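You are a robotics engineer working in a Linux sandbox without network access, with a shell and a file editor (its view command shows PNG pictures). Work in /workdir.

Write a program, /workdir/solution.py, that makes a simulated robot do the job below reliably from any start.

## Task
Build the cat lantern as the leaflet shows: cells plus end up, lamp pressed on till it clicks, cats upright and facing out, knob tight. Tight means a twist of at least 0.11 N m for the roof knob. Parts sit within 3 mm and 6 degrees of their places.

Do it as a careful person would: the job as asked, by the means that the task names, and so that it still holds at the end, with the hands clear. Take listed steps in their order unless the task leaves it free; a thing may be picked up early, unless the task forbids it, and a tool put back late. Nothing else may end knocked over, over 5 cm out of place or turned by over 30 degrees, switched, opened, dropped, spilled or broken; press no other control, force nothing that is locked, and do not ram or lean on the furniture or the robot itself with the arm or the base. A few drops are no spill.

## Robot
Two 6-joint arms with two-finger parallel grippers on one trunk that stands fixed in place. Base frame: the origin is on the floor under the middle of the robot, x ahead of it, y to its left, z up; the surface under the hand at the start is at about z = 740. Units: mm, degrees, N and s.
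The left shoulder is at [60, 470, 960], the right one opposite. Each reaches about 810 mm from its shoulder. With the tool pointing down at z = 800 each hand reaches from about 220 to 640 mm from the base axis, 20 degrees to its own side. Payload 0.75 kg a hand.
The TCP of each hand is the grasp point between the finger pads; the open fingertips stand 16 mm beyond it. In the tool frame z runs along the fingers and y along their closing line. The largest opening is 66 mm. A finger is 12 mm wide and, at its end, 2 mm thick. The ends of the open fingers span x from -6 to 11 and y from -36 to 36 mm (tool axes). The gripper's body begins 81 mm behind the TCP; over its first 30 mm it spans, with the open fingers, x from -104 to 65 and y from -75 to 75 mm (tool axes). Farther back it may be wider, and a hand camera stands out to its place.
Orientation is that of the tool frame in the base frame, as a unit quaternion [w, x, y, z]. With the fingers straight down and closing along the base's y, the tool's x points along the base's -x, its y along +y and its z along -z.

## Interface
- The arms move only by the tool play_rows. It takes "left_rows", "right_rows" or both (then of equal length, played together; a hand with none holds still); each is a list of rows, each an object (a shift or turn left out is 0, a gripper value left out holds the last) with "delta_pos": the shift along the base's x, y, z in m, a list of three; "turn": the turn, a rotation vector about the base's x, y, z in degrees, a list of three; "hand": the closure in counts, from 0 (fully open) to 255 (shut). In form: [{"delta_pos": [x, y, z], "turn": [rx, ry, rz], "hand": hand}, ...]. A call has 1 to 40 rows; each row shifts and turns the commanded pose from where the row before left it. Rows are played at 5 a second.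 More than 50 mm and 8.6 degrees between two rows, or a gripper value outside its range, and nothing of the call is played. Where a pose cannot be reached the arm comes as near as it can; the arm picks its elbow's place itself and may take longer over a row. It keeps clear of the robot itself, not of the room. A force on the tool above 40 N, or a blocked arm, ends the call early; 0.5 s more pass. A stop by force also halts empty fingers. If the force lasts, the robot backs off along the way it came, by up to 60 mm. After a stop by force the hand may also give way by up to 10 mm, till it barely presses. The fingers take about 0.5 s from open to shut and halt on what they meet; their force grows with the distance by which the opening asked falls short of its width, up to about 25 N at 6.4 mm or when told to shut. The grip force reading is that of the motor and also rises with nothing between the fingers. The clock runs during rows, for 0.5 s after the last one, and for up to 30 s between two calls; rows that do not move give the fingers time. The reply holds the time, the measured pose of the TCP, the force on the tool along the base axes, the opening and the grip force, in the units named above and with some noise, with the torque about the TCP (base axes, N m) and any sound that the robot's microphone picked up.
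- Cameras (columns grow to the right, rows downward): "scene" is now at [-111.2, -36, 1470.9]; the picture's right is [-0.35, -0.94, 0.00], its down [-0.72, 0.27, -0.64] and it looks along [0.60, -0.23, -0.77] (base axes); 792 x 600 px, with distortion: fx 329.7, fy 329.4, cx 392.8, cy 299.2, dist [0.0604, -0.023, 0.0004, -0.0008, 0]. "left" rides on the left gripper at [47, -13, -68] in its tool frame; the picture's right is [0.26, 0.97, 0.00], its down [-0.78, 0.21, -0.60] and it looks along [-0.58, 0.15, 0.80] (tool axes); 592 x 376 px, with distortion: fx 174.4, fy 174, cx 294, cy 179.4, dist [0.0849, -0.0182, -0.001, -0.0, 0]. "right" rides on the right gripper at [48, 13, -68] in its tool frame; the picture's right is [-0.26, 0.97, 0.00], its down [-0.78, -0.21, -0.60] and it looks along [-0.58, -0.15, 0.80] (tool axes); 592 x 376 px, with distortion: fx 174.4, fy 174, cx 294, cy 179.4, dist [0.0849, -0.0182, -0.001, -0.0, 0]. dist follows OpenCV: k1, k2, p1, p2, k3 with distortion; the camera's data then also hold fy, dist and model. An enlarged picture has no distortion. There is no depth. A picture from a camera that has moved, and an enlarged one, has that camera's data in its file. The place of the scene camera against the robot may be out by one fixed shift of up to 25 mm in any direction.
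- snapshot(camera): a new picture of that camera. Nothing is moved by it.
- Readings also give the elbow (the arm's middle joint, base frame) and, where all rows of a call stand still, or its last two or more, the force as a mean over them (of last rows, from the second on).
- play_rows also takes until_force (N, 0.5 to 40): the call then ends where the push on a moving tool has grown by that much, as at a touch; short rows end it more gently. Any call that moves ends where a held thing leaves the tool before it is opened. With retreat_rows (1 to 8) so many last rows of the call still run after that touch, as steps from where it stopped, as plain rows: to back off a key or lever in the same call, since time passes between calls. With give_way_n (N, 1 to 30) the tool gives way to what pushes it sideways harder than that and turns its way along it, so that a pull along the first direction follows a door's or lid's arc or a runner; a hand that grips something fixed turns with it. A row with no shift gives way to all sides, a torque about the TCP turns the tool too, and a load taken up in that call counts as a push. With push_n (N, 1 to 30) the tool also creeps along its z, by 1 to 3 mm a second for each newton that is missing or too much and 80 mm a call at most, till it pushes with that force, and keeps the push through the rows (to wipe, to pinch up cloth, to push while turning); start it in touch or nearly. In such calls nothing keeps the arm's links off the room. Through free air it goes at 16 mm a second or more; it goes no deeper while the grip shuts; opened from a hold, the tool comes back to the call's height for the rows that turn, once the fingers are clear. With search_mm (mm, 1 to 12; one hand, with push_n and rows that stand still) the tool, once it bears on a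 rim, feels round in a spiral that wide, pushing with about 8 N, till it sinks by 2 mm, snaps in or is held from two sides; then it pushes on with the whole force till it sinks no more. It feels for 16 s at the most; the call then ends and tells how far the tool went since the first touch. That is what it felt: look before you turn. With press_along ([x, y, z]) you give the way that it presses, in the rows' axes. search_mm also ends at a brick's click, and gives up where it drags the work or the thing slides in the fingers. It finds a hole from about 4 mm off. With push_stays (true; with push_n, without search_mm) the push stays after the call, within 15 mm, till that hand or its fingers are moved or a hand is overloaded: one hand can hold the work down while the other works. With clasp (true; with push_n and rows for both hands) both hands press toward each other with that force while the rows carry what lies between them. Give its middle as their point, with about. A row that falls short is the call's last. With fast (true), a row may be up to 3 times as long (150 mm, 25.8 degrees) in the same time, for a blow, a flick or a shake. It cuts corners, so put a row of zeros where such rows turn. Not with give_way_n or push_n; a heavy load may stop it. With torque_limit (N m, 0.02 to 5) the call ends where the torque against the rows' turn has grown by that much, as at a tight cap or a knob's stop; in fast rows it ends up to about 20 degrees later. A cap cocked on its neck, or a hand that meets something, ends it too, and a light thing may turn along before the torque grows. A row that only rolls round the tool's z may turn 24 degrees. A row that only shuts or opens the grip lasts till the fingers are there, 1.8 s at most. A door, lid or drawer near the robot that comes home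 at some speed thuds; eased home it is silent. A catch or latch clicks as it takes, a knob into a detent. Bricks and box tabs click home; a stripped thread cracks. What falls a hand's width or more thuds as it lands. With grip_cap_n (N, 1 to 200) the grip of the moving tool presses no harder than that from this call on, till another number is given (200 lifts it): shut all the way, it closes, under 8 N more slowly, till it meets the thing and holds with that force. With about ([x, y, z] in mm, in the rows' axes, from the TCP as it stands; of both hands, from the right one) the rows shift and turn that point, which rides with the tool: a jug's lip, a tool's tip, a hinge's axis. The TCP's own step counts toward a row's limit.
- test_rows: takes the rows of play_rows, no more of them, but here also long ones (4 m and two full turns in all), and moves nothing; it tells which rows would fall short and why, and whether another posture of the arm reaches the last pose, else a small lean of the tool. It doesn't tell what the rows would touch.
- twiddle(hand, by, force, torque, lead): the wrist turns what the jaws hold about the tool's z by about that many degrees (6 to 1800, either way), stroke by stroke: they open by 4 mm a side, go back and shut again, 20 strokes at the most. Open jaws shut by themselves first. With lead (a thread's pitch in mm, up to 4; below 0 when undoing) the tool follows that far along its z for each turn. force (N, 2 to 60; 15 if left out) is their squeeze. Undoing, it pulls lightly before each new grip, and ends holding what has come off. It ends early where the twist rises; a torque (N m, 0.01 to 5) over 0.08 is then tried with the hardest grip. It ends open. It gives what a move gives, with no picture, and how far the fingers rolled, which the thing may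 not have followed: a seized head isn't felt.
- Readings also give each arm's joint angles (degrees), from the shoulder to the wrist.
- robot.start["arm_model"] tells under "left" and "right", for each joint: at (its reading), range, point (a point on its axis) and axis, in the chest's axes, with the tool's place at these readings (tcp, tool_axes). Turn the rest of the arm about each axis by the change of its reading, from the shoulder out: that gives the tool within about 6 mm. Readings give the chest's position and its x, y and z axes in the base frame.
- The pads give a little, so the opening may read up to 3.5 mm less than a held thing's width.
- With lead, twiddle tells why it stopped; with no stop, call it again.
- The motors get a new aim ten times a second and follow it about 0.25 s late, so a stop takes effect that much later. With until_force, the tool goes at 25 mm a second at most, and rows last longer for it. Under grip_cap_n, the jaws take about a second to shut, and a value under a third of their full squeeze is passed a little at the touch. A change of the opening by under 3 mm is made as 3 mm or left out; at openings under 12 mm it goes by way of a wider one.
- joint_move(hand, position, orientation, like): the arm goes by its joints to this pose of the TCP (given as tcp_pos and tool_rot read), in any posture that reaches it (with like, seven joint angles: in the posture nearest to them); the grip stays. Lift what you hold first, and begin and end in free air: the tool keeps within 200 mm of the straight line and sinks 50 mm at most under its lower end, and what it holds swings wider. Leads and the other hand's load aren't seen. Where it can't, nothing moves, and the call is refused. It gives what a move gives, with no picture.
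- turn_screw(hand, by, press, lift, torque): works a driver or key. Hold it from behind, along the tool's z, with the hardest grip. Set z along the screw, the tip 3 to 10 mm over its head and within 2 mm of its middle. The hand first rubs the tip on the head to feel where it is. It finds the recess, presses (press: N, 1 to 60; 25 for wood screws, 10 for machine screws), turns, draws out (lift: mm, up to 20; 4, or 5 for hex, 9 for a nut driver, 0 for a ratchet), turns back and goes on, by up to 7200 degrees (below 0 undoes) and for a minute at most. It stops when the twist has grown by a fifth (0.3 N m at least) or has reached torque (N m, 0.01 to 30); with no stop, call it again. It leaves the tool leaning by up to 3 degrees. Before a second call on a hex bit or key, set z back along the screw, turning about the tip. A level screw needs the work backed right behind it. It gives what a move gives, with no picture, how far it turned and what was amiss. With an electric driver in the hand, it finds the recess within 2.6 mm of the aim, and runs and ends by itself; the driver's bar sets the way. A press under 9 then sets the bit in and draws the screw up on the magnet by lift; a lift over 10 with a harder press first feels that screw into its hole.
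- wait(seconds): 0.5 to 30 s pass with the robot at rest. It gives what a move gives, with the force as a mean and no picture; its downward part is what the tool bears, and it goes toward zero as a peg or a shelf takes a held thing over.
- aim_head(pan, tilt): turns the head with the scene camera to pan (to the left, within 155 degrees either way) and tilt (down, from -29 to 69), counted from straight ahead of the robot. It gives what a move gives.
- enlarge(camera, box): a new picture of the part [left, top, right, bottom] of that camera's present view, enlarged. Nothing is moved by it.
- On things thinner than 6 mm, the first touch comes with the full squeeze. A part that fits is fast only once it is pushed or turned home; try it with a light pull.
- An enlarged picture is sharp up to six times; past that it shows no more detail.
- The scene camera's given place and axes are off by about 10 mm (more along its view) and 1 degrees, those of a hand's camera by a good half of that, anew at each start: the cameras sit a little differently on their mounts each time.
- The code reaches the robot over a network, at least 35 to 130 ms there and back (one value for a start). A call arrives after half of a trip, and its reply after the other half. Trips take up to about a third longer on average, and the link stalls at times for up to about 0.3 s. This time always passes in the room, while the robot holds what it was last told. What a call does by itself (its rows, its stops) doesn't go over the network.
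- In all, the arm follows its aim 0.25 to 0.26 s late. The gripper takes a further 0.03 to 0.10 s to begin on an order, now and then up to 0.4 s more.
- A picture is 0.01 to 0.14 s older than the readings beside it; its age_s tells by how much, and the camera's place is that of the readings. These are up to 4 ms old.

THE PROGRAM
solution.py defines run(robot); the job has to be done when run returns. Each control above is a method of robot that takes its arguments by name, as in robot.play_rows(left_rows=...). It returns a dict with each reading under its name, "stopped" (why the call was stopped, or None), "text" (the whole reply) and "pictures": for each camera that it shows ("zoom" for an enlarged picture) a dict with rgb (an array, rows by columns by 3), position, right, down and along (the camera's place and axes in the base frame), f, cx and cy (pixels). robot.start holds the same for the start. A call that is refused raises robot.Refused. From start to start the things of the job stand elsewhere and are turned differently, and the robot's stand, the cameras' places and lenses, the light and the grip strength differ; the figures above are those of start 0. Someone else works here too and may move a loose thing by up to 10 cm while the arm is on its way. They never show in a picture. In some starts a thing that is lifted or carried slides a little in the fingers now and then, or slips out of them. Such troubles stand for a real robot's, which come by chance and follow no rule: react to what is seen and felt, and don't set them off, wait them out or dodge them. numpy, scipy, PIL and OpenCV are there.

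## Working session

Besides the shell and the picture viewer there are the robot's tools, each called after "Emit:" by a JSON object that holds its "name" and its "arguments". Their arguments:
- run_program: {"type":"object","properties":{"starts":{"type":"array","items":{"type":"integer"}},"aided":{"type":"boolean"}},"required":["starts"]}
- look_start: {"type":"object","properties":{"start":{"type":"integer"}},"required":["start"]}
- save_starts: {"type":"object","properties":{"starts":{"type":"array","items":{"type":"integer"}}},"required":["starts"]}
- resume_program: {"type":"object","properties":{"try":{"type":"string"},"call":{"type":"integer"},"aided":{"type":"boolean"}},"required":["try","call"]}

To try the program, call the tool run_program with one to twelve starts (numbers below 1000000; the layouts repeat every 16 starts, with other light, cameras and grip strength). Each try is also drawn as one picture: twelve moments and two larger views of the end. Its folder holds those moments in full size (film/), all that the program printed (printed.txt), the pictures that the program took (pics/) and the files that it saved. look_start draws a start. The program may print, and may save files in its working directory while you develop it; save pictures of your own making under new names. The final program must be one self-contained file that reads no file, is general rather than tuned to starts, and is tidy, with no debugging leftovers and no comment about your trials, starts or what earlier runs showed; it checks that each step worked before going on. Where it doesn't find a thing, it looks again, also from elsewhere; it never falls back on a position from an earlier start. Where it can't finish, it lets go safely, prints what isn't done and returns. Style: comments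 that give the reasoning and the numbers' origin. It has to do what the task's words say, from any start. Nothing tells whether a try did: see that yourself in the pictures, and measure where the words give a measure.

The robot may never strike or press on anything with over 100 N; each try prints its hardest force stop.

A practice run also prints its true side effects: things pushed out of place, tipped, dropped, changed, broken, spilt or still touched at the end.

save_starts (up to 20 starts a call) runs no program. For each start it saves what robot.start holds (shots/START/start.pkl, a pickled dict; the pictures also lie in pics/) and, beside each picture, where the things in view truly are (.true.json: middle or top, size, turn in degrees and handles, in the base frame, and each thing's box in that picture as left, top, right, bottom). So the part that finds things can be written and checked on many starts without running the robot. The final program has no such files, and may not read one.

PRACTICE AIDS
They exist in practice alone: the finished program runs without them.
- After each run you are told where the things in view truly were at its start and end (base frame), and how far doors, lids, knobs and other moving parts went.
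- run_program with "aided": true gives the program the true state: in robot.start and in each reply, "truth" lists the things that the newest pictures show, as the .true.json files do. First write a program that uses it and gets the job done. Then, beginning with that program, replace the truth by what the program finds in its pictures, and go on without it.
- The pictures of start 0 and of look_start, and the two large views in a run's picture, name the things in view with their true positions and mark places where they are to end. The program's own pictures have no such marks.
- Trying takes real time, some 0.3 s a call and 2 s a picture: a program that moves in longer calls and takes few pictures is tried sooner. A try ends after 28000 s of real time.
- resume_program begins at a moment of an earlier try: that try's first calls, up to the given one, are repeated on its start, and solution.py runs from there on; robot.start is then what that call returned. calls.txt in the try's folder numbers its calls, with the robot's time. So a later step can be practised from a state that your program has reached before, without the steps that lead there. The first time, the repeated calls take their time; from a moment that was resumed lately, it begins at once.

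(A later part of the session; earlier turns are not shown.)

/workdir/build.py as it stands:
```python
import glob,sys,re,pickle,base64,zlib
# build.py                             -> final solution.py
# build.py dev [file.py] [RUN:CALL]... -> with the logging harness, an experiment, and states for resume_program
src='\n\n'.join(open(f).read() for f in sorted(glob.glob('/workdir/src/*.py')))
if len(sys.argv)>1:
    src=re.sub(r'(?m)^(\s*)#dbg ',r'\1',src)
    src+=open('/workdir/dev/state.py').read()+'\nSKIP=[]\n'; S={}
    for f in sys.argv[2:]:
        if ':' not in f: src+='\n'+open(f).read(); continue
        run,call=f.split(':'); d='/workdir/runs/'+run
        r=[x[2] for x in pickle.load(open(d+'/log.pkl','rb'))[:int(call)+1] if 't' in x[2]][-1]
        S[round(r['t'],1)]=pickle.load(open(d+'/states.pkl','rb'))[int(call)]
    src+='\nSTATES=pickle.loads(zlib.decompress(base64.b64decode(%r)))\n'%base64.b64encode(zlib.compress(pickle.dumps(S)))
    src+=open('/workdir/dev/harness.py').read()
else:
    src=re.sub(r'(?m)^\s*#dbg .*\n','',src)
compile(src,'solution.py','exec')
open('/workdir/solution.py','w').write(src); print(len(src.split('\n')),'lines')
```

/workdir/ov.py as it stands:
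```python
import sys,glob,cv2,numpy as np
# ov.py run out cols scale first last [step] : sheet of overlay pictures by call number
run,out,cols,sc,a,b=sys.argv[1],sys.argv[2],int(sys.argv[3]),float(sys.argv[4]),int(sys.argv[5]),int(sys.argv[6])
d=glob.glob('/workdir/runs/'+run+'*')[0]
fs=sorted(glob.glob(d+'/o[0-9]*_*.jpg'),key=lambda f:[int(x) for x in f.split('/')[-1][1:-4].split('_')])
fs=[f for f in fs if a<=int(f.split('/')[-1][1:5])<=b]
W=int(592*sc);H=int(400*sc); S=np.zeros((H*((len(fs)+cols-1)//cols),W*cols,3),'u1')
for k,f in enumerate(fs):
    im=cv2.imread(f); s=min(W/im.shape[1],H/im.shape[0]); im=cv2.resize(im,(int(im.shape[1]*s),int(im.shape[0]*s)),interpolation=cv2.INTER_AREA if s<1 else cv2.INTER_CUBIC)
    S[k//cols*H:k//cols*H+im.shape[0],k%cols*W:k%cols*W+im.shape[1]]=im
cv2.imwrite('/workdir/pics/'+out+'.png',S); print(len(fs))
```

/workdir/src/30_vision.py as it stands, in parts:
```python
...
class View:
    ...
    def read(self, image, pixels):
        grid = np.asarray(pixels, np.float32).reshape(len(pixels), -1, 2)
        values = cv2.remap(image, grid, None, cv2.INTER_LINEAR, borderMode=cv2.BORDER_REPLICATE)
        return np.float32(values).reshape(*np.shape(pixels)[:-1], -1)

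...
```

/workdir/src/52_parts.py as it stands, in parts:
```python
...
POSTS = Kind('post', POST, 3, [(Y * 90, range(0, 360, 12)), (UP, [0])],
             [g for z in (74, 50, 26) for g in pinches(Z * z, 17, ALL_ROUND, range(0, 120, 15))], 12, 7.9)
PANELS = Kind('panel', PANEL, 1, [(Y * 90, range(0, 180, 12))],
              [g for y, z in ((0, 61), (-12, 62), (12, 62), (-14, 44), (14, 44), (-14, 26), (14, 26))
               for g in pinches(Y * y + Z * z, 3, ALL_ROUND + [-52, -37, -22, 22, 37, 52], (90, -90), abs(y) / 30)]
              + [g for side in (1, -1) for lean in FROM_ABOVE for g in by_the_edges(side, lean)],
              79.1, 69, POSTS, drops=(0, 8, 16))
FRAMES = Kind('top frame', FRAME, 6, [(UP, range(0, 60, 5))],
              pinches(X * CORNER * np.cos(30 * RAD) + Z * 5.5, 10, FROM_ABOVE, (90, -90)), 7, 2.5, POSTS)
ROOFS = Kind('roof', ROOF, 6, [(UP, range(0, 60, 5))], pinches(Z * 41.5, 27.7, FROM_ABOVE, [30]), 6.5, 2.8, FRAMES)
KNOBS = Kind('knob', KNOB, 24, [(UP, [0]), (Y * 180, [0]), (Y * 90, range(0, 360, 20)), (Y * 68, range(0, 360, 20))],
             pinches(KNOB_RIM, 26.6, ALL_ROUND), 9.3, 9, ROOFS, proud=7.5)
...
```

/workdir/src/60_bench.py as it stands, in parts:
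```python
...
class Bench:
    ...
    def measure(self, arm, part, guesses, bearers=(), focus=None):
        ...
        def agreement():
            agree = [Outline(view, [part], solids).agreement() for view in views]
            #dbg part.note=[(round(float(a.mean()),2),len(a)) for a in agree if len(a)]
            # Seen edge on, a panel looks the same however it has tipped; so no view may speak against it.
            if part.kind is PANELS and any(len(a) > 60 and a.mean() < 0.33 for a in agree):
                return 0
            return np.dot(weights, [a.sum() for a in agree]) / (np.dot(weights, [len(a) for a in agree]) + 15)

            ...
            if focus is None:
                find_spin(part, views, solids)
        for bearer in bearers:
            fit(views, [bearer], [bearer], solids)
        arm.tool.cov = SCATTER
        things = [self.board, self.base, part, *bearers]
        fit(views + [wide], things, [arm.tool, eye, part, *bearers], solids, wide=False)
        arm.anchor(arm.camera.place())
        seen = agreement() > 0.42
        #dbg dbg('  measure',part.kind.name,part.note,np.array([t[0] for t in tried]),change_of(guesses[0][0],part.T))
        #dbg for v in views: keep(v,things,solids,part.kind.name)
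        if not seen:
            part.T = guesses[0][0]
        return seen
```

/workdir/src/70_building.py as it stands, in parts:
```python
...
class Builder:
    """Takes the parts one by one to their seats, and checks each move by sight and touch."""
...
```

View /workdir/pics/a.png

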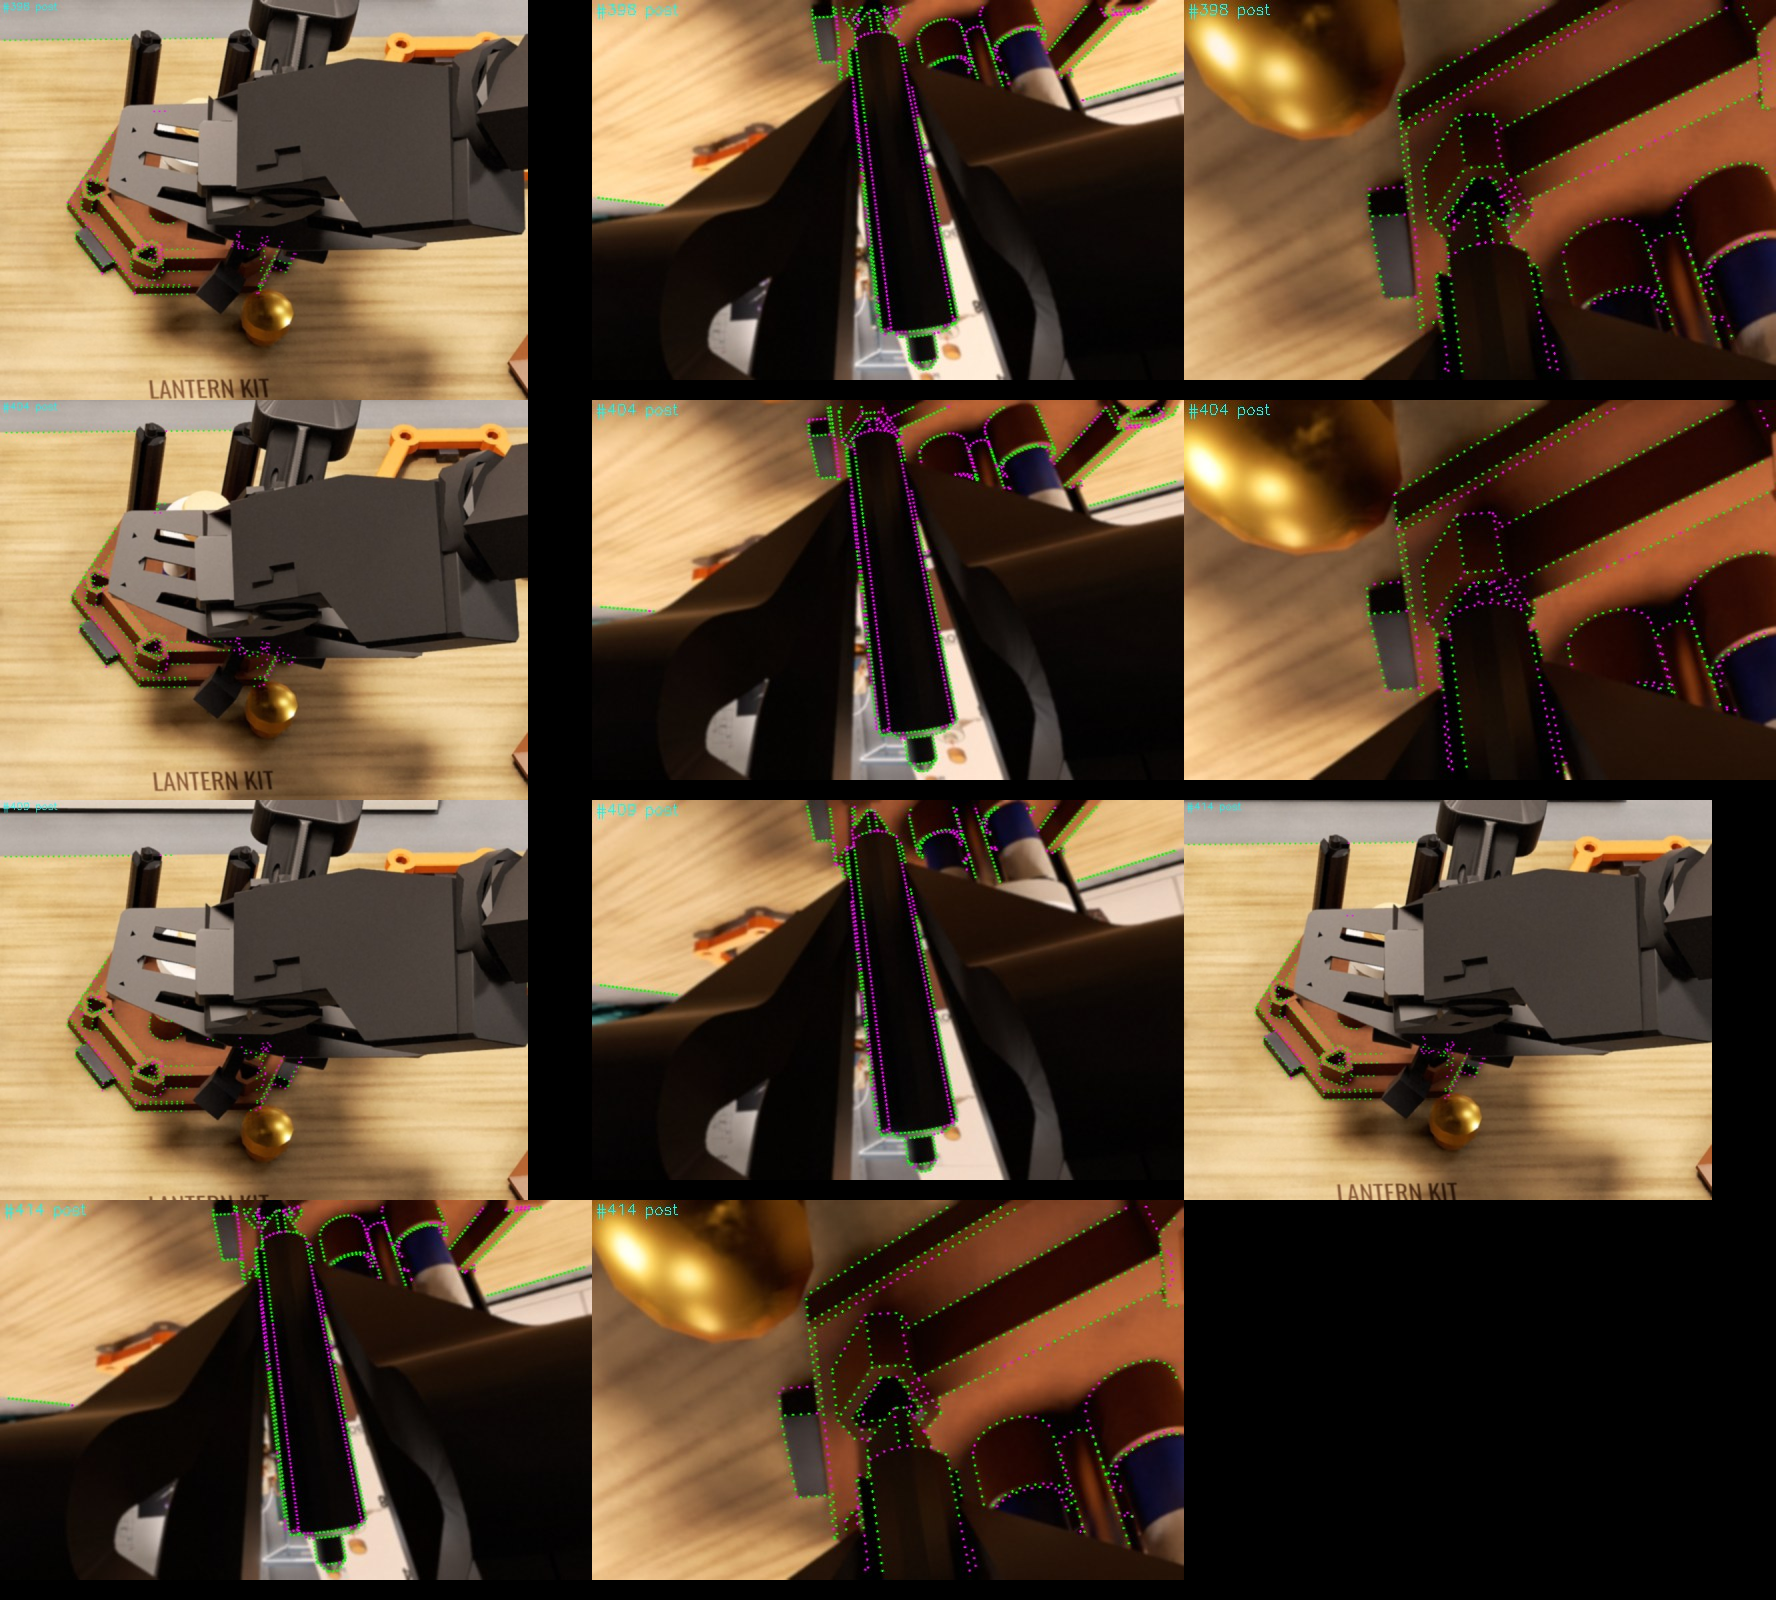

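```bash
cd /workdir && cat > dev/ag.py <<'EOF'
import re,glob,numpy as np,collections,sys
D=collections.defaultdict(list)
for f in sorted(glob.glob('/workdir/runs/02[03-9]_*/out.txt')+glob.glob('/workdir/runs/019_*/out.txt')+glob.glob('/workdir/runs/03*_*/out.txt')):
    for l in open(f):
        m=re.match(r'\s*\S+ #(\d+)\s+measure ([a-z ]+?) (\[.*?\]) \[',l)
        if not m: continue
        n=eval(m.group(3))
        if not n: D[m.group(2)].append((0,f.split('/')[3],m.group(1),n)); continue
        w=[.5]+[1]*(len(n)-1) if len(n)>1 else [1]
        a=sum(x*p*c for x,(p,c) in zip(w,n))/(sum(x*c for x,(p,c) in zip(w,n))+15)
        D[m.group(2)].append((round(a,2),f.split('/')[3],m.group(1),n))
for k,v in D.items():
    a=np.array([x[0] for x in v]); print(k,len(v),np.percentile(a,[1,5,25,50]).round(2))
    for x in sorted(v)[:int(sys.argv[1])]:
        if x[0]<.52: print('    ',*x)
EOF
python dev/ag.py 14; cat dev/pa.txt dev/pb.txt | cut -c1-200
```

```text
cell 671 [0.61 0.71 0.78 0.82]
     0.02 019_start59 178 [(0.02, 66), (0.02, 220)]
     0.08 019_start59 175 [(0.0, 71), (0.1, 260)]
     0.29 019_start59 115 [(0.79, 118), (0.2, 285)]
lamp 238 [0.66 0.73 0.82 0.84]
diffuser 172 [0.65 0.71 0.77 0.82]
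post 1108 [0.4  0.46 0.59 0.68]
     0.15 019_start51 318 [(0.24, 176), (0.14, 507)]
     0.16 019_start51 314 [(0.26, 131), (0.15, 566)]
     0.2 019_start51 307 [(0.08, 168), (0.22, 588)]
     0.37 019_start51 831 [(0.3, 105), (0.39, 533)]
     0.38 019_start51 810 [(0.55, 274), (0.35, 578)]
     0.38 019_start51 813 [(0.52, 275), (0.36, 580)]
     0.38 019_start51 820 [(0.31, 108), (0.4, 533)]
     0.38 019_start51 834 [(0.34, 106), (0.39, 533)]
     0.39 019_start51 824 [(0.29, 107), (0.41, 535)]
     0.39 019_start51 827 [(0.33, 104), (0.41, 530)]
     0.4 019_start51 539 [(0.16, 69), (0.44, 502), (0.38, 278)]
     0.4 019_start51 771 [(0.59, 263), (0.37, 532)]
     0.4 019_start51 817 [(0.3, 105), (0.42, 530)]
     0.4 023_start93 404 [(0.26, 27), (0.43, 444), (0.38, 208)]
panel 1506 [0.64 0.72 0.85 0.88]
     0.46 023_start86 593 [(0.79, 29), (0.55, 22)]
     0.5 023_start94 489 [(0.83, 23)]
     0.51 019_start54 603 [(0.88, 26), (0.88, 8)]
top frame 160 [0.65 0.69 0.75 0.76]
     0.39 023_start88 816 [(0.81, 750), (0.23, 921)]
roof 162 [0.72 0.73 0.77 0.8 ]
knob 703 [0.29 0.73 0.82 0.86]
     0.09 019_start62 874 [(0.02, 88), (0.12, 184)]
     0.12 019_start60 1367 [(0.26, 91), (0.1, 204)]
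     0.13 023_start85 754 [(0.14, 132)]
     0.15 019_start62 877 [(0.11, 85), (0.17, 169)]
     0.15 019_start63 1176 [(0.17, 108), (0.15, 200)]
     0.15 023_start93 886 [(0.16, 203)]
     0.16 019_start60 1401 [(0.22, 88), (0.16, 210)]
     0.29 019_start50 1203 [(0.25, 104), (0.33, 188)]
     0.34 019_start60 1516 [(0.88, 83), (0.25, 193)]
     0.34 019_start60 1664 [(0.79, 89), (0.26, 189)]
```

```bash
cd /workdir && python ov.py 019_start51 a 3 .9 810 820; python dev/ag.py 70 | grep -A70 "^post" | grep -B100 "^panel" | awk '{print $1,$2}' | sort -k2 | awk '{a[$2]=a[$2]" "$1} END{for(k in a)print k,a[k]}' | sort
```

```text
8
```

View /workdir/pics/a.png

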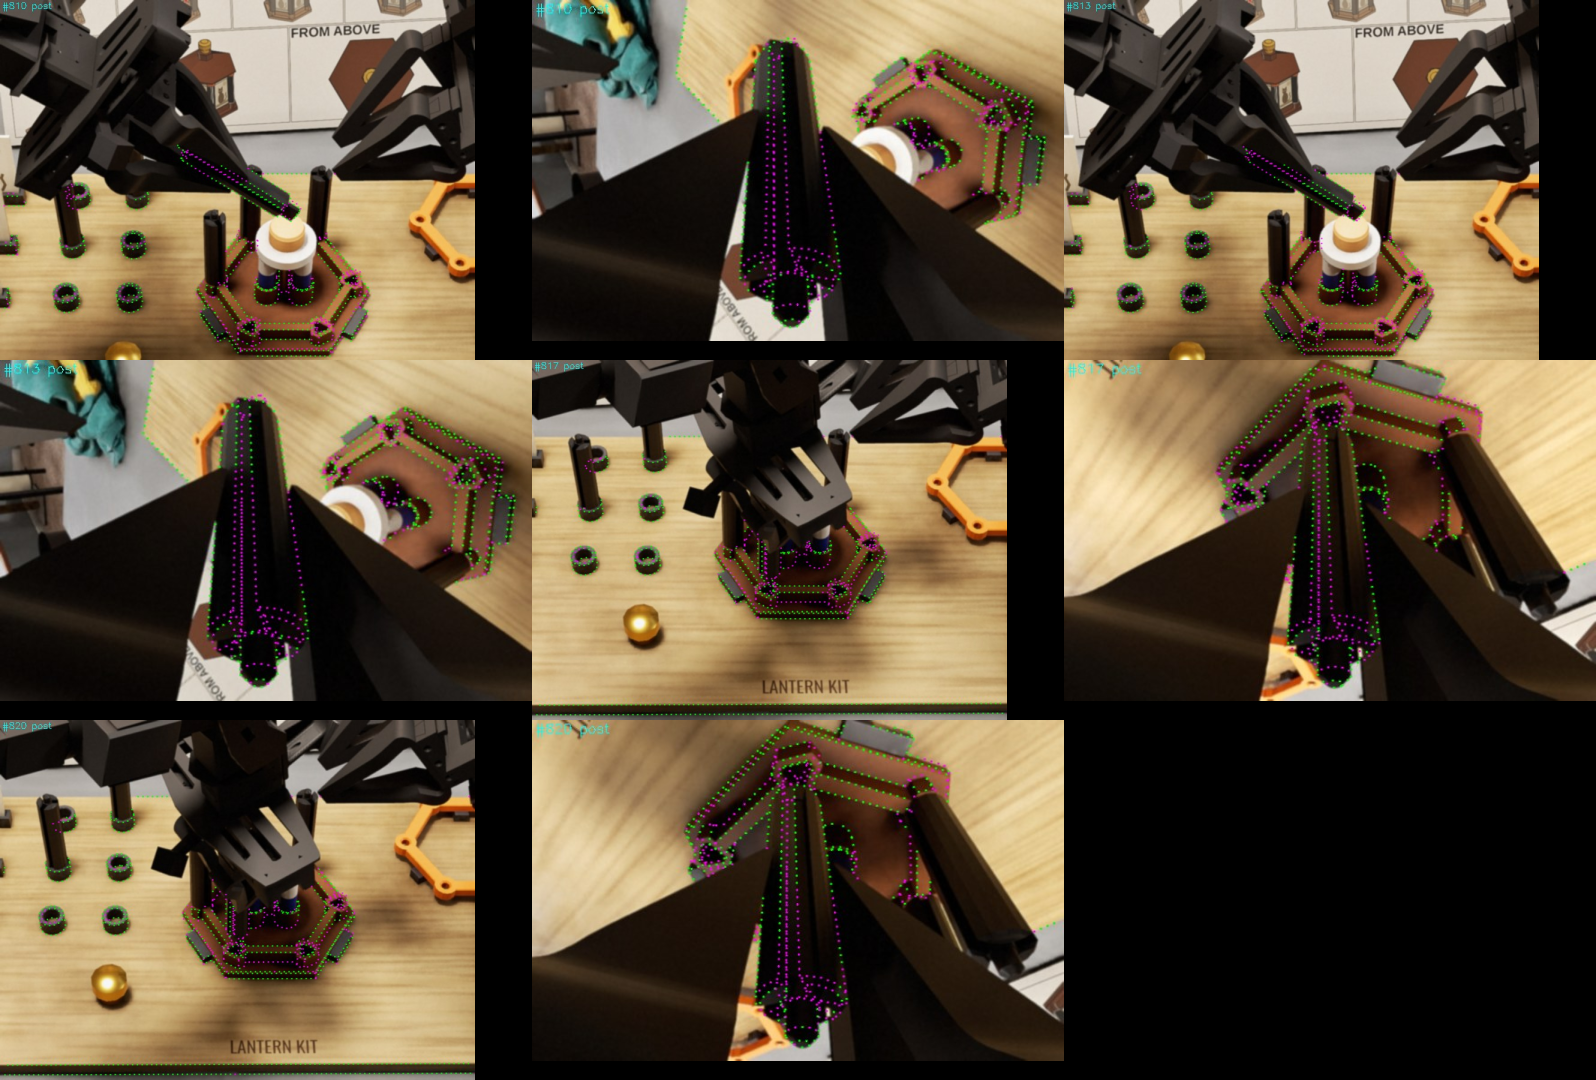

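```bash
cd /workdir && sed -e 's#02\[03-9\]_\*/out.txt.)+glob.glob(./workdir/runs/019_\*/out.txt.)#022_*/out.txt'"'"')#' dev/ag.py > /tmp/ag2.py && python /tmp/ag2.py 25 | grep -A26 "^post"; python dev/ag.py 70 | grep -A70 "^post" | grep -B100 "^panel" | awk '{print $1,$2}' | awk '{a[$2]=a[$2]" "$1} END{for(k in a)print k,a[k]}' | sort; cat dev/pa.txt dev/pb.txt | cut -c1-200
```

```text
post 268 [0.15 0.5  0.61 0.69]
     0.1 022_start110 215 [(0.08, 224), (0.11, 468)]
     0.12 022_start106 182 [(0.09, 140), (0.13, 541)]
     0.12 022_start111 185 [(0.08, 308), (0.14, 489)]
     0.16 022_start105 188 [(0.12, 241), (0.17, 477)]
     0.17 022_start102 249 [(0.04, 113), (0.19, 498)]
     0.18 022_start104 168 [(0.28, 68), (0.18, 420)]
     0.22 022_start102 120 [(0.12, 49), (0.24, 363)]
     0.22 022_start102 124 [(0.05, 44), (0.24, 335)]
     0.3 022_start102 128 [(0.19, 43), (0.32, 317)]
     0.31 022_start102 116 [(0.13, 61), (0.35, 266)]
     0.45 022_start104 210 [(0.75, 414), (0.34, 505)]
     0.47 022_start102 136 [(0.48, 197), (0.49, 387)]
     0.48 022_start104 206 [(0.75, 416), (0.39, 518)]
     0.5 022_start103 191 [(0.81, 118), (0.48, 535)]
     0.51 022_start102 297 [(0.61, 246), (0.5, 454)]
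     0.51 022_start111 299 [(0.5, 106), (0.52, 538)]
panel 235 [0.26 0.32 0.71 0.87]
     0.23 022_start105 444 [(0.24, 165), (0.24, 169)]
     0.24 022_start104 564 [(0.59, 126), (0.16, 214)]
     0.26 022_start105 460 [(0.08, 235), (0.41, 165)]
     0.27 022_start111 476 [(0.13, 172), (0.31, 382)]
     0.27 022_start111 519 [(0.21, 159), (0.3, 356)]
     0.29 022_start105 436 [(0.39, 88), (0.29, 149)]
     0.29 022_start111 472 [(0.14, 157), (0.34, 362)]
     0.29 022_start111 524 [(0.15, 204), (0.34, 334)]
     0.3 022_start111 505 [(0.13, 229), (0.37, 350)]
0 64s {'pass': 1, 'strokes': [(152, 7), (320, 0), (320, 0)], 'wring': (0, array([ 50.,  34.,  64.,   0.,  81., -10.]), array([-0.1,  0. , -0. , -0. ,  0. , 11.9]))} sim 903 ['cell: travel left 3  NARR
8 57s {'pass': 6, 'strokes': [(96, 7), (320, 0), (320, 0)], 'wring': (0, array([46., 43., 49.,  0., 88., -9.]), array([-0.1,  0. , -0. ,  0. ,  0. , 11.9]))} sim 929 []
```

```bash
cd /workdir && cat src/55_finding.py; cat dev/x5.py
```

```text
# ---------------------------------------------------------------- finding loose parts
# Edges that no known thing explains mark the spots.  There each way that a part can lie is
# tried against the edges, and the best guesses are fitted and checked for their colours.

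SEARCHED = (-250, 185, -480, 540)     # the table's near part, from its edge to the leaflet: x, x, y, y
# How far light and shade move the hues of a colour.  The cells' glossy blue mirrors the wood, and
# the diffuser glows.
SHADING = {BLUE: (0.5, 0.3, 0.33), WHITE: (0.3, 0.08, 0.12), AMBER: (0.35, 0.2, 0.25), GOLD: (0.4, 0.12, 0.2),
           BROWN: (0.25, 0.1, 0.14), YELLOW: (0.3, 0.1, 0.2), CREAM: (0.3, 0.08, 0.13), BLACK: (0.5, 0.15, 0.2),
           ORANGE: (0.3, 0.15, 0.2), IVORY: (0.22, 0.08, 0.12), COAL: (0.35, 0.12, 0.15), AZURE: (0.45, 0.2, 0.25)}


def doubt_at(part, shift, angle):
    """A part's covariance from deviations along and about the board's axes, at the part's middle."""
    J = transfer(inv(pose(part.middle())) @ part.place())
    return J @ spread(shift, angle) @ J.T


def sightings(views, part, most=3):
    """The views that show a part largest."""
    middle = part.middle()
    sizes = [v.f / carry(inv(v.camera.place()), middle)[2] * v.inside(v.project(middle), -10) for v in views]
    return [views[k] for k in np.argsort(sizes)[::-1][:most] if sizes[k] > 0]


def hues(rgb):
    """A colour's brightness, red against green and green against blue, as logarithms."""
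    level = np.log(np.asarray(rgb, float) + 12)
    return np.stack([level.mean(-1), level[..., 0] - level[..., 1], level[..., 1] - level[..., 2]], -1)


def shown(view, spots, thing, others):
    """The colour that a thing has at each of these pixels; -1 where it does not show."""
    triangles, owners = view.surfaces([thing] + [t for t in others if t is not thing] + view.covers)
    owners = np.r_[owners, [[-1, 0]]][view.cast(triangles, spots)[1]]
    mine = (owners[:, 0] == 0) & view.inside(spots)
    return np.where(mine[:, None], thing.shape.colours[owners[:, 1] * mine], -1)


def note_light(view, board, others):
    """Notes the colour of a view's light, which the board's wood shows."""
    spots = np.stack(np.meshgrid(np.arange(8, view.size[0], 16), np.arange(8, view.size[1], 16)), -1).reshape(-1, 2)
    spots = spots[(shown(view, spots, board, others) == WOOD).all(1)]
    if len(spots) >= 20:
        view.light = hues(np.percentile(view.read(view.smooth, spots), 60, axis=0)) - hues(WOOD)
    return view


def colour_match(views, part, others):
    """How well the pictures have the part's colours where it should show: 0 to 1."""
    misses = {}
    for view in views:
        corners = view.project(carry(part.place(), part.points[::5]))
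        spots = np.stack(np.meshgrid(*np.linspace(corners.min(0), corners.max(0), 22).T), -1).reshape(-1, 2)
        colours = shown(view, spots, part, others)
        # Upright faces are lit mostly by the wood, and take on its hue.
        if part.kind is PANELS and abs(part.T[2, 0]) < 0.25 or part.kind is POSTS and abs(part.T[2, 2]) > 0.85:
            colours[colours[:, 0] >= 0] = CREAM if part.kind is PANELS else BLACK
        # A cell that lies mirrors the light from above instead.
        if part.kind is CELLS and abs(part.T[2, 2]) < 0.5:
            colours[(colours == BLUE).all(1)] = AZURE
        for colour, leeway in SHADING.items():
            mine = spots[(colours == colour).all(1)]
            if len(mine) > 5:
                miss = (np.median(hues(view.read(view.smooth, mine)), 0) - view.light - hues(colour)) / leeway
                misses.setdefault(colour, []).append(miss @ miss)
    return np.exp(-np.mean([np.median(m) for m in misses.values()]) / 12) if misses else 0


def cat_likeness(view, panel, others):
    """How well the blue of a view correlates with the cat's body and head on a panel's -x face."""
    y, z = np.mgrid[-10:17:2, 12:61:2].reshape(2, -1)
    cat = (np.hypot((y - 2) / 8.5, (z - 23.8) / 13.8) < 1) | (np.hypot(y - 2.7, z - 43.5) < 6.5)
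    spots = view.project(carry(panel.place(), np.c_[0 * y - 1.5, y, z]))
    # The fingers are as dark as the cat, so spots within 4 mm of them do not count.
    free = np.uint8(shown(view, spots, panel, others)[:, 0] >= 0).reshape(14, -1)
    free = cv2.erode(free, np.ones((5, 5), np.uint8)).ravel() > 0
    if free.mean() < 0.5 or angle_between(panel.middle() - view.camera.place()[:3, 3], panel.place()[:3, 0]) > 70:
        return 0
    cat, blue = cat[free], view.read(view.smooth, spots[free])[:, 2]
    return unit(cat - cat.mean()) @ unit(blue.mean() - blue)


def stray_spots(view, known):
    """Pixels round which a view has many edges that the known things do not explain."""
    view.edge_distances()
    explained = cv2.dilate(view.covered(view.covers), np.ones((9, 9), np.uint8))
    for spot in np.round(Outline(view, known, [], most=20000).pixels).astype(int):
        cv2.circle(explained, tuple(spot.tolist()), 4, 1, -1)
    v, u = np.nonzero(view.found & (explained == 0))
    slope = norm(np.hypot(view.gx[v, u], view.gy[v, u]), axis=1)
    ground = view.on_level(np.c_[u, v], 10)
    mm = carry(inv(view.camera.place()), ground)[:, 2] / view.f
    x0, x1, y0, y1 = SEARCHED
    length = np.histogram2d(ground[:, 0], ground[:, 1], [np.arange(x0, x1, 3), np.arange(y0, y1, 3)],
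                            weights=np.clip(mm, 0, 1.5) * slope / (slope + 8 * view.faint))[0]
    length = cv2.GaussianBlur(length.astype(np.float32), (0, 0), 2.7) * 46
    spots = []
    while length.max() > 4 and len(spots) < 60:
        i, j = np.unravel_index(length.argmax(), length.shape)
        spots.append(view.project([x0 + 3 * i + 1.5, y0 + 3 * j + 1.5, 10]))
        cv2.circle(length, (int(j), int(i)), 6, 0, -1)
    return spots


def coloured(view, spot, kind):
    """Whether one of a kind's colours shows within 15 mm of a pixel."""
    grid = np.stack(np.meshgrid(*[np.arange(-15, 16, 2)] * 2, 0), -1).reshape(-1, 3)
    seen = hues(view.read(view.smooth, view.project(view.on_level(spot, 10) + grid))) - view.light
    return any((norm((seen - hues(colour)) / leeway, axis=1) < 1.7).mean() > 0.03
               for colour, leeway in SHADING.items() if (kind.shape.colours == colour).all(1).any())


def guesses(kind, view, spot):
    """The ways that a part of this kind can lie under a pixel: level, or leaning on something."""
    near = 6 + 0.8 * kind.shape.radius
    for R in kind.rests:
        turned = (kind.points - kind.shape.middle) @ R.T
        for level, lean in ((0, 0), (TABLE_Z, 0), (0, 16), (TABLE_Z, 16), (TABLE_Z, 34), (0, 40), (0, 65)):
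            middle = view.on_level(spot, level - turned[:, 2].min())
            beyond = np.abs(middle[:2]) - [BOARD_X, BOARD_Y]
            sides = np.flatnonzero((np.abs(beyond) < near) & (beyond.max() < near) & bool(level))
            if not lean:
                tilts = [np.eye(3)] if (beyond.max() > -5 if level else beyond.max() < near) else []
            elif kind.stands:
                tilts = [turn(np.cross(Z, np.eye(3)[k] * np.sign(middle[k])) * lean) for k in sides if R[2, 2] > 0.9]
            else:
                # Posts and panels fall among the holders, where any end or side may be propped up.
                propped = abs(R[2, 0]) > 0.9 and (len(sides) if level else beyond.max() < 0)
                ways = range(0, 360, 90) if kind is PANELS else (90, 270)
                tilts = [turn(heading(bearing(R[:, 2]) + way) * lean) for way in ways if propped]
            for tilt in tilts:
                middle = view.on_level(spot, level - (turned @ tilt[2]).min())
                part = Part(kind, pose(middle, tilt @ R) @ pose(-kind.shape.middle))
                rocking = 6 if lean else 0.7 if abs(R[2, 2]) > 0.99 else 3
                part.cov = doubt_at(part, (2, 2, 2 if lean else 0.3), (rocking, rocking, 6))
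                if not kind.stands:
                    # They may also lie across other things, and so nearer to the camera.
                    ray = np.r_[unit(middle - view.camera.place()[:3, 3]) @ part.T[:3, :3], 0, 0, 0]
                    part.cov = part.cov + np.outer(6 * ray, 6 * ray)
                yield part


def slid_to_edges(part, view):
    """Slides a guess over the table to where its outline fits best; returns how much that stands out."""
    outline = Outline(view, [part], [], most=45, whole=True)
    if len(outline.pixels) < 12:
        return 0
    middle = part.middle()
    scale = view.f / carry(inv(view.camera.place()), middle)[2]
    step = max(1, round(1.1 * scale))
    reach = int(min(0.7 * part.shape.radius + 4, 26) * scale / step)
    offsets = np.arange(-reach, reach + 1) * step
    way = np.round(np.arctan2(outline.normal[:, 1], outline.normal[:, 0]) * 8 / np.pi).astype(int) % 8
    u, v = (np.clip(outline.pixels[:, k, None].astype(int) + offsets, 0, view.size[k] - 1) for k in (0, 1))
    near = view.edge_distances()[way[:, None, None], v[:, :, None], u[:, None]] / 4 / max(1.3, 1.1 * scale)
    score = (1 / (1 + near * near)).mean(0)
    i, j = np.unravel_index(score.argmax(), score.shape)
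    part.T = shifted(part.T, view.on_level(view.project(middle) + offsets[[j, i]], middle[2]) - middle)
    return score.max() - score.mean()


def rests(part, room, slack):
    """Whether a part could lie there, give or take slack mm: inside nothing, and borne under its middle."""
    points = carry(part.place(), part.points)
    if (points[:, 2] < room.height(points) - slack).mean() > 0.1:
        return False
    borne = points[points[:, 2] < room.height(points, 2) + slack, :2] - part.middle()[:2]
    return len(borne) > 0 and max(borne.min(0).max(), -borne.max(0).min()) < 3 + slack


def overlap(part, other):
    """Whether two parts take up the same room."""
    gaps = cKDTree(carry(other.place(), other.points)).query(carry(part.place(), part.points))[0]
    return (gaps < 3).mean() > 0.1


def ends_agreement(part, views, others):
    """The share of the edges at the ends of a post or panel that the views bear out; the rest is all alike."""
    agree, (low, high) = [], (11.5, 82.5) if part.kind is POSTS else (0.4, 70)
    for outline in (Outline(view, [part], others, most=3000) for view in views):
        z = carry(inv(part.place()) @ outline.view.camera.place(), outline.points)[:, 2]
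        agree += list(outline.agreement()[(z < low) | (z > high)])
    return sum(agree) / (len(agree) + 15)


def find_slide(part, views, others):
    """Shifts a post or panel along its length to where its ends fit clearly better; returns whether it did."""
    first, tried = part.T, []
    for shift in range(-24, 13):
        part.T = first @ at(z=shift)
        tried.append((ends_agreement(part, views, others) - 0.08 * bool(shift), part.T))
    part.T = max(tried, key=lambda t: t[0])[1]
    return norm(part.T - first) > 0


def find_spin(post, views, others):
    """Turns a post about its axis to where its ends fit best."""
    first, cov, tried, J = post.T, post.cov, [], transfer(pose(-POST.middle))
    for yaw in range(-60, 60, 12):
        post.T, post.cov = first @ at(yaw=yaw), J @ spread(0.4, (0.4, 0.4, 5)) @ J.T
        fit(views, [post], [post], others, wide=False)
        tried.append((ends_agreement(post, views, others), post.T))
    best = max(tried, key=lambda t: t[0])[1]
    post.T, post.cov = best if abs(change_of(first, best)[5]) > 6 else first, cov


def rating(part, views, known):
    """Fits a guess to some views, and tells how well they bear it out: 0 to 1."""
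    agree, count, _ = fit(views, [part], [part], known)
    colour = colour_match(views, part, known)
    if part.kind is POSTS and agree * colour > 0.3:
        # Only its ends tell which way round a post lies.  Its grooves hardly show, so less has to agree.
        tried = []
        for part.T in (part.T, part.T @ pose(POST.middle, turn(X * 180)) @ pose(-POST.middle)):
            find_slide(part, views, known)
            find_spin(part, views, known)
            agree, count, _ = fit(views, [part], [part], known, wide=False)
            tried.append((0.4 * agree + 0.9 * ends_agreement(part, views, known), count, part.T))
        agree, count, part.T = max(tried, key=lambda t: t[0])
    #dbg part.note=(agree,count,colour)
    # Few edge points may agree by chance, so they count for less.
    return agree * count / (count + 40) * colour


def identify(wanted, searched, views, known, room, hints):
    """Guesses at parts of the wanted kinds, in the searched views and at the hints.

    Returns them with their ratings by all the views, the best first.
    """
    spots = [(view, spot) for view in searched for spot in stray_spots(view, known)]
    rated = []
    for hint in hints:
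        part = Part(hint.kind, hint.T)
        part.cov = hint.cov
        rated.append((rating(part, sightings(views, part), known), part))
    for kind in dict.fromkeys(wanted):
        slid = [(slid_to_edges(part, view), part, view) for view, spot in spots if coloured(view, spot, kind)
                for part in guesses(kind, view, spot)]
        tried = []
        for _, part, view in sorted(slid, key=lambda guess: -guess[0])[:300]:
            first = np.r_[part.middle(), 15 * part.T[:3, 2]]
            if any(norm(first - other) < 3 for other in tried) or not rests(part, room, 6):
                continue
            if colour_match([view], part, known) < 0.4:
                continue
            tried.append(first)
            seen = rating(part, [view] + sightings([v for v in views if v is not view], part, 2), known)
            # Most parts stand upright.
            rated.append((seen * rests(part, room, 2.5) * (1 if part.T[2, 2] > 0.7 else 0.95), part))
            if len(tried) >= 8 + 4 * wanted.count(kind):
                break
    return sorted(rated, key=lambda guess: -guess[0])
# fault injection: the fingers let a post and a panel go during a lift or on the way
SKIP=[CELLS,LAMPS,DIFFUSERS,FRAMES,ROOFS,KNOBS]
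Builder.tighten_knob=lambda s,k:None
_F={'n':{},'mode':None,'plan':None}
_pick=Builder.pick; _slide=Arm.slide; _swing=Arm.swing; _take=Builder.take
def pick(s,part,arm,grip,width):
    if _F['plan'] is None:
        r=_F['r']=np.random.default_rng(int(abs(s.bench.eye.T[0,3]*1000)))
        _F['plan']={(PANELS,int(r.integers(1,3))):'lift',(POSTS,int(r.integers(1,4))):'lift',(POSTS,int(r.integers(5,8))):'carry',(PANELS,int(r.integers(4,7))):'carry'}
    _F['n'][part.kind]=_F['n'].get(part.kind,0)+1
    _F['part'],_F['mode']=part,_F['plan'].get((part.kind,_F['n'][part.kind]))
    return _pick(s,part,arm,grip,width)
def drop(arm):
    dbg('INJECT',_F['mode'],_F['part'].kind.name,_F['part'].middle()); _F['mode']=None
    arm.grip(_F['part'].width+12); arm.grip(0); return {'stopped':'injected'}
def slide(s,T,*a,**k):
    if _F['mode']=='lift' and _F['part'].parent is s.tool:
        _slide(s,shifted(s.tool.T,Z*_F['r'].uniform(16,30)),7); return drop(s)
    return _slide(s,T,*a,**k)
def swing(s,stops,*a):
    if _F['mode']=='carry' and _F['part'].parent is s.tool:
        _swing(s,[s.q+(stops[0]-s.q)*_F['r'].uniform(.2,.9)],*a); return drop(s)
    return _swing(s,stops,*a)
Builder.pick,Arm.slide,Arm.swing=pick,slide,swing
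```

```bash
cd /workdir && python - <<'EOF'
p='src/60_bench.py'; s=open(p).read()
s=s.replace("""        seen = agreement() > 0.42
""","""        # A post's grooves, black in black, make up half of its edges and may not show.
        seen = agreement() > (0.35 if part.kind is POSTS else 0.42)
""")
open(p,'w').write(s)
EOF
cat > dev/x6.py <<'EOF'
# survey and the first three steps only
SKIP=[POSTS,PANELS,FRAMES,ROOFS,KNOBS]
Builder.tighten_knob=lambda s,k:None
EOF
sleep 420; cat dev/pa.txt dev/pb.txt | cut -c1-260
```

```text
0 64s {'pass': 1, 'strokes': [(152, 7), (320, 0), (320, 0)], 'wring': (0, array([ 50.,  34.,  64.,   0.,  81., -10.]), array([-0.1,  0. , -0. , -0. ,  0. , 11.9]))} sim 903 ['cell: travel left 3  NARROW']
1 47s {'pass': 8, 'strokes': [(88, 7), (320, 0), (320, 0)], 'wring': (0, array([  38.,   42.,   50.,    0.,   88., -157.]), array([ 0.1,  0.1, -0.2,  0. ,  0.1, 12.1]))} sim 1034 []
2 47s {'pass': 4, 'strokes': [(32, 15), (120, 25), (120, 25)], 'wring': (16, array([41., 37., 60.,  3., 67., -9.]), array([ 1.2, -0.1,  0.2, -4. , -0.2, 14.3]))} sim 925 []
3 48s {'pass': 4, 'strokes': [(24, 30), (120, 25), (120, 25)], 'wring': (16, array([49., 37., 60.,  2., 67., -7.]), array([ 1.2,  0. , -0. , -4. ,  0. , 14.3]))} sim 870 ['panel: travel right 1 NARROW']
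4 49s {'pass': 3, 'strokes': [(64, 30), (120, 25), (120, 25)], 'wring': (16, array([41., 37., 60.,  3., 67., -9.]), array([ 1.2, -0.1,  0.2, -4. , -0.2, 14.3]))} sim 952 ['cell: travel left 4  NARROW']
5 54s {'pass': 1, 'strokes': [(168, 15), (320, 0), (320, 0)], 'wring': (0, array([41., 20., 88.,  0., 72., -9.]), array([-0.1,  0. , -0. ,  0. , -0. , 11.9]))} sim 769 []
6 60s {'pass': 6, 'strokes': [(88, 7), (320, 0), (320, 0)], 'wring': (0, array([  38.,   42.,   50.,    0.,   88., -157.]), array([ 0.1,  0.1, -0.2,  0. ,  0.1, 12.1]))} sim 1001 []
7 56s {'pass': 3, 'strokes': [(160, 0), (320, 0), (320, 0)], 'wring': (0, array([32., 22., 85., -0., 73., -8.]), array([-0.1,  0. , -0. , -0. , -0. , 11.9]))} sim 836 []
8 57s {'pass': 6, 'strokes': [(96, 7), (320, 0), (320, 0)], 'wring': (0, array([46., 43., 49.,  0., 88., -9.]), array([-0.1,  0. , -0. ,  0. ,  0. , 11.9]))} sim 929 []
9 49s {'pass': 2, 'strokes': [(160, 7), (320, 0), (320, 0)], 'wring': (0, array([41., 20., 88.,  0., 72., -9.]), array([-0.1,  0. , -0. ,  0. , -0. , 11.9]))} sim 834 []
10 46s {'pass': 1, 'strokes': [(88, 7), (320, 0), (320, 0)], 'wring': (0, array([  53.,   43.,   49.,    0.,   88., -157.]), array([ 0.1,  0.1, -0.2,  0. ,  0.1, 12.1]))} sim 805 []
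11 58s {'pass': 9, 'strokes': [(160, 0), (320, 0), (320, 0)], 'wring': (0, array([42., 34., 65., -0., 81., -8.]), array([-0.1,  0. , -0. , -0. , -0. , 11.9]))} sim 1031 []
12 47s {'pass': 3, 'strokes': [(24, 15), (120, 25), (120, 25)], 'wring': (16, array([49., 37., 60.,  2., 67., -7.]), array([ 1.2,  0. , -0. , -4. ,  0. , 14.3]))} sim 826 ['panel: travel right 1 NARROW']
13 67s {'pass': 8, 'strokes': [(104, 30), (320, 0), (320, 0)], 'wring': (0, array([42., 34., 65., -0., 81., -8.]), array([-0.1,  0. , -0. , -0. , -0. , 11.9]))} sim 994 []
14 48s {'pass': 6, 'strokes': [(152, 7), (320, 0), (320, 0)], 'wring': (0, array([ 34.,  36.,  61.,   0.,  83., -11.]), array([-0.1,  0. , -0. ,  0. ,  0. , 11.9]))} sim 892 []
15 55s {'pass': 3, 'strokes': [(24, 15), (120, 25), (120, 25)], 'wring': (16, array([49., 37., 60.,  2., 67., -7.]), array([ 1.2,  0. , -0. , -4. ,  0. , 14.3]))} sim 827 ['panel: travel right 1 NARROW']
```

```bash
cd /workdir && python build.py dev dev/x6.py
```

```text
2595 lines
```

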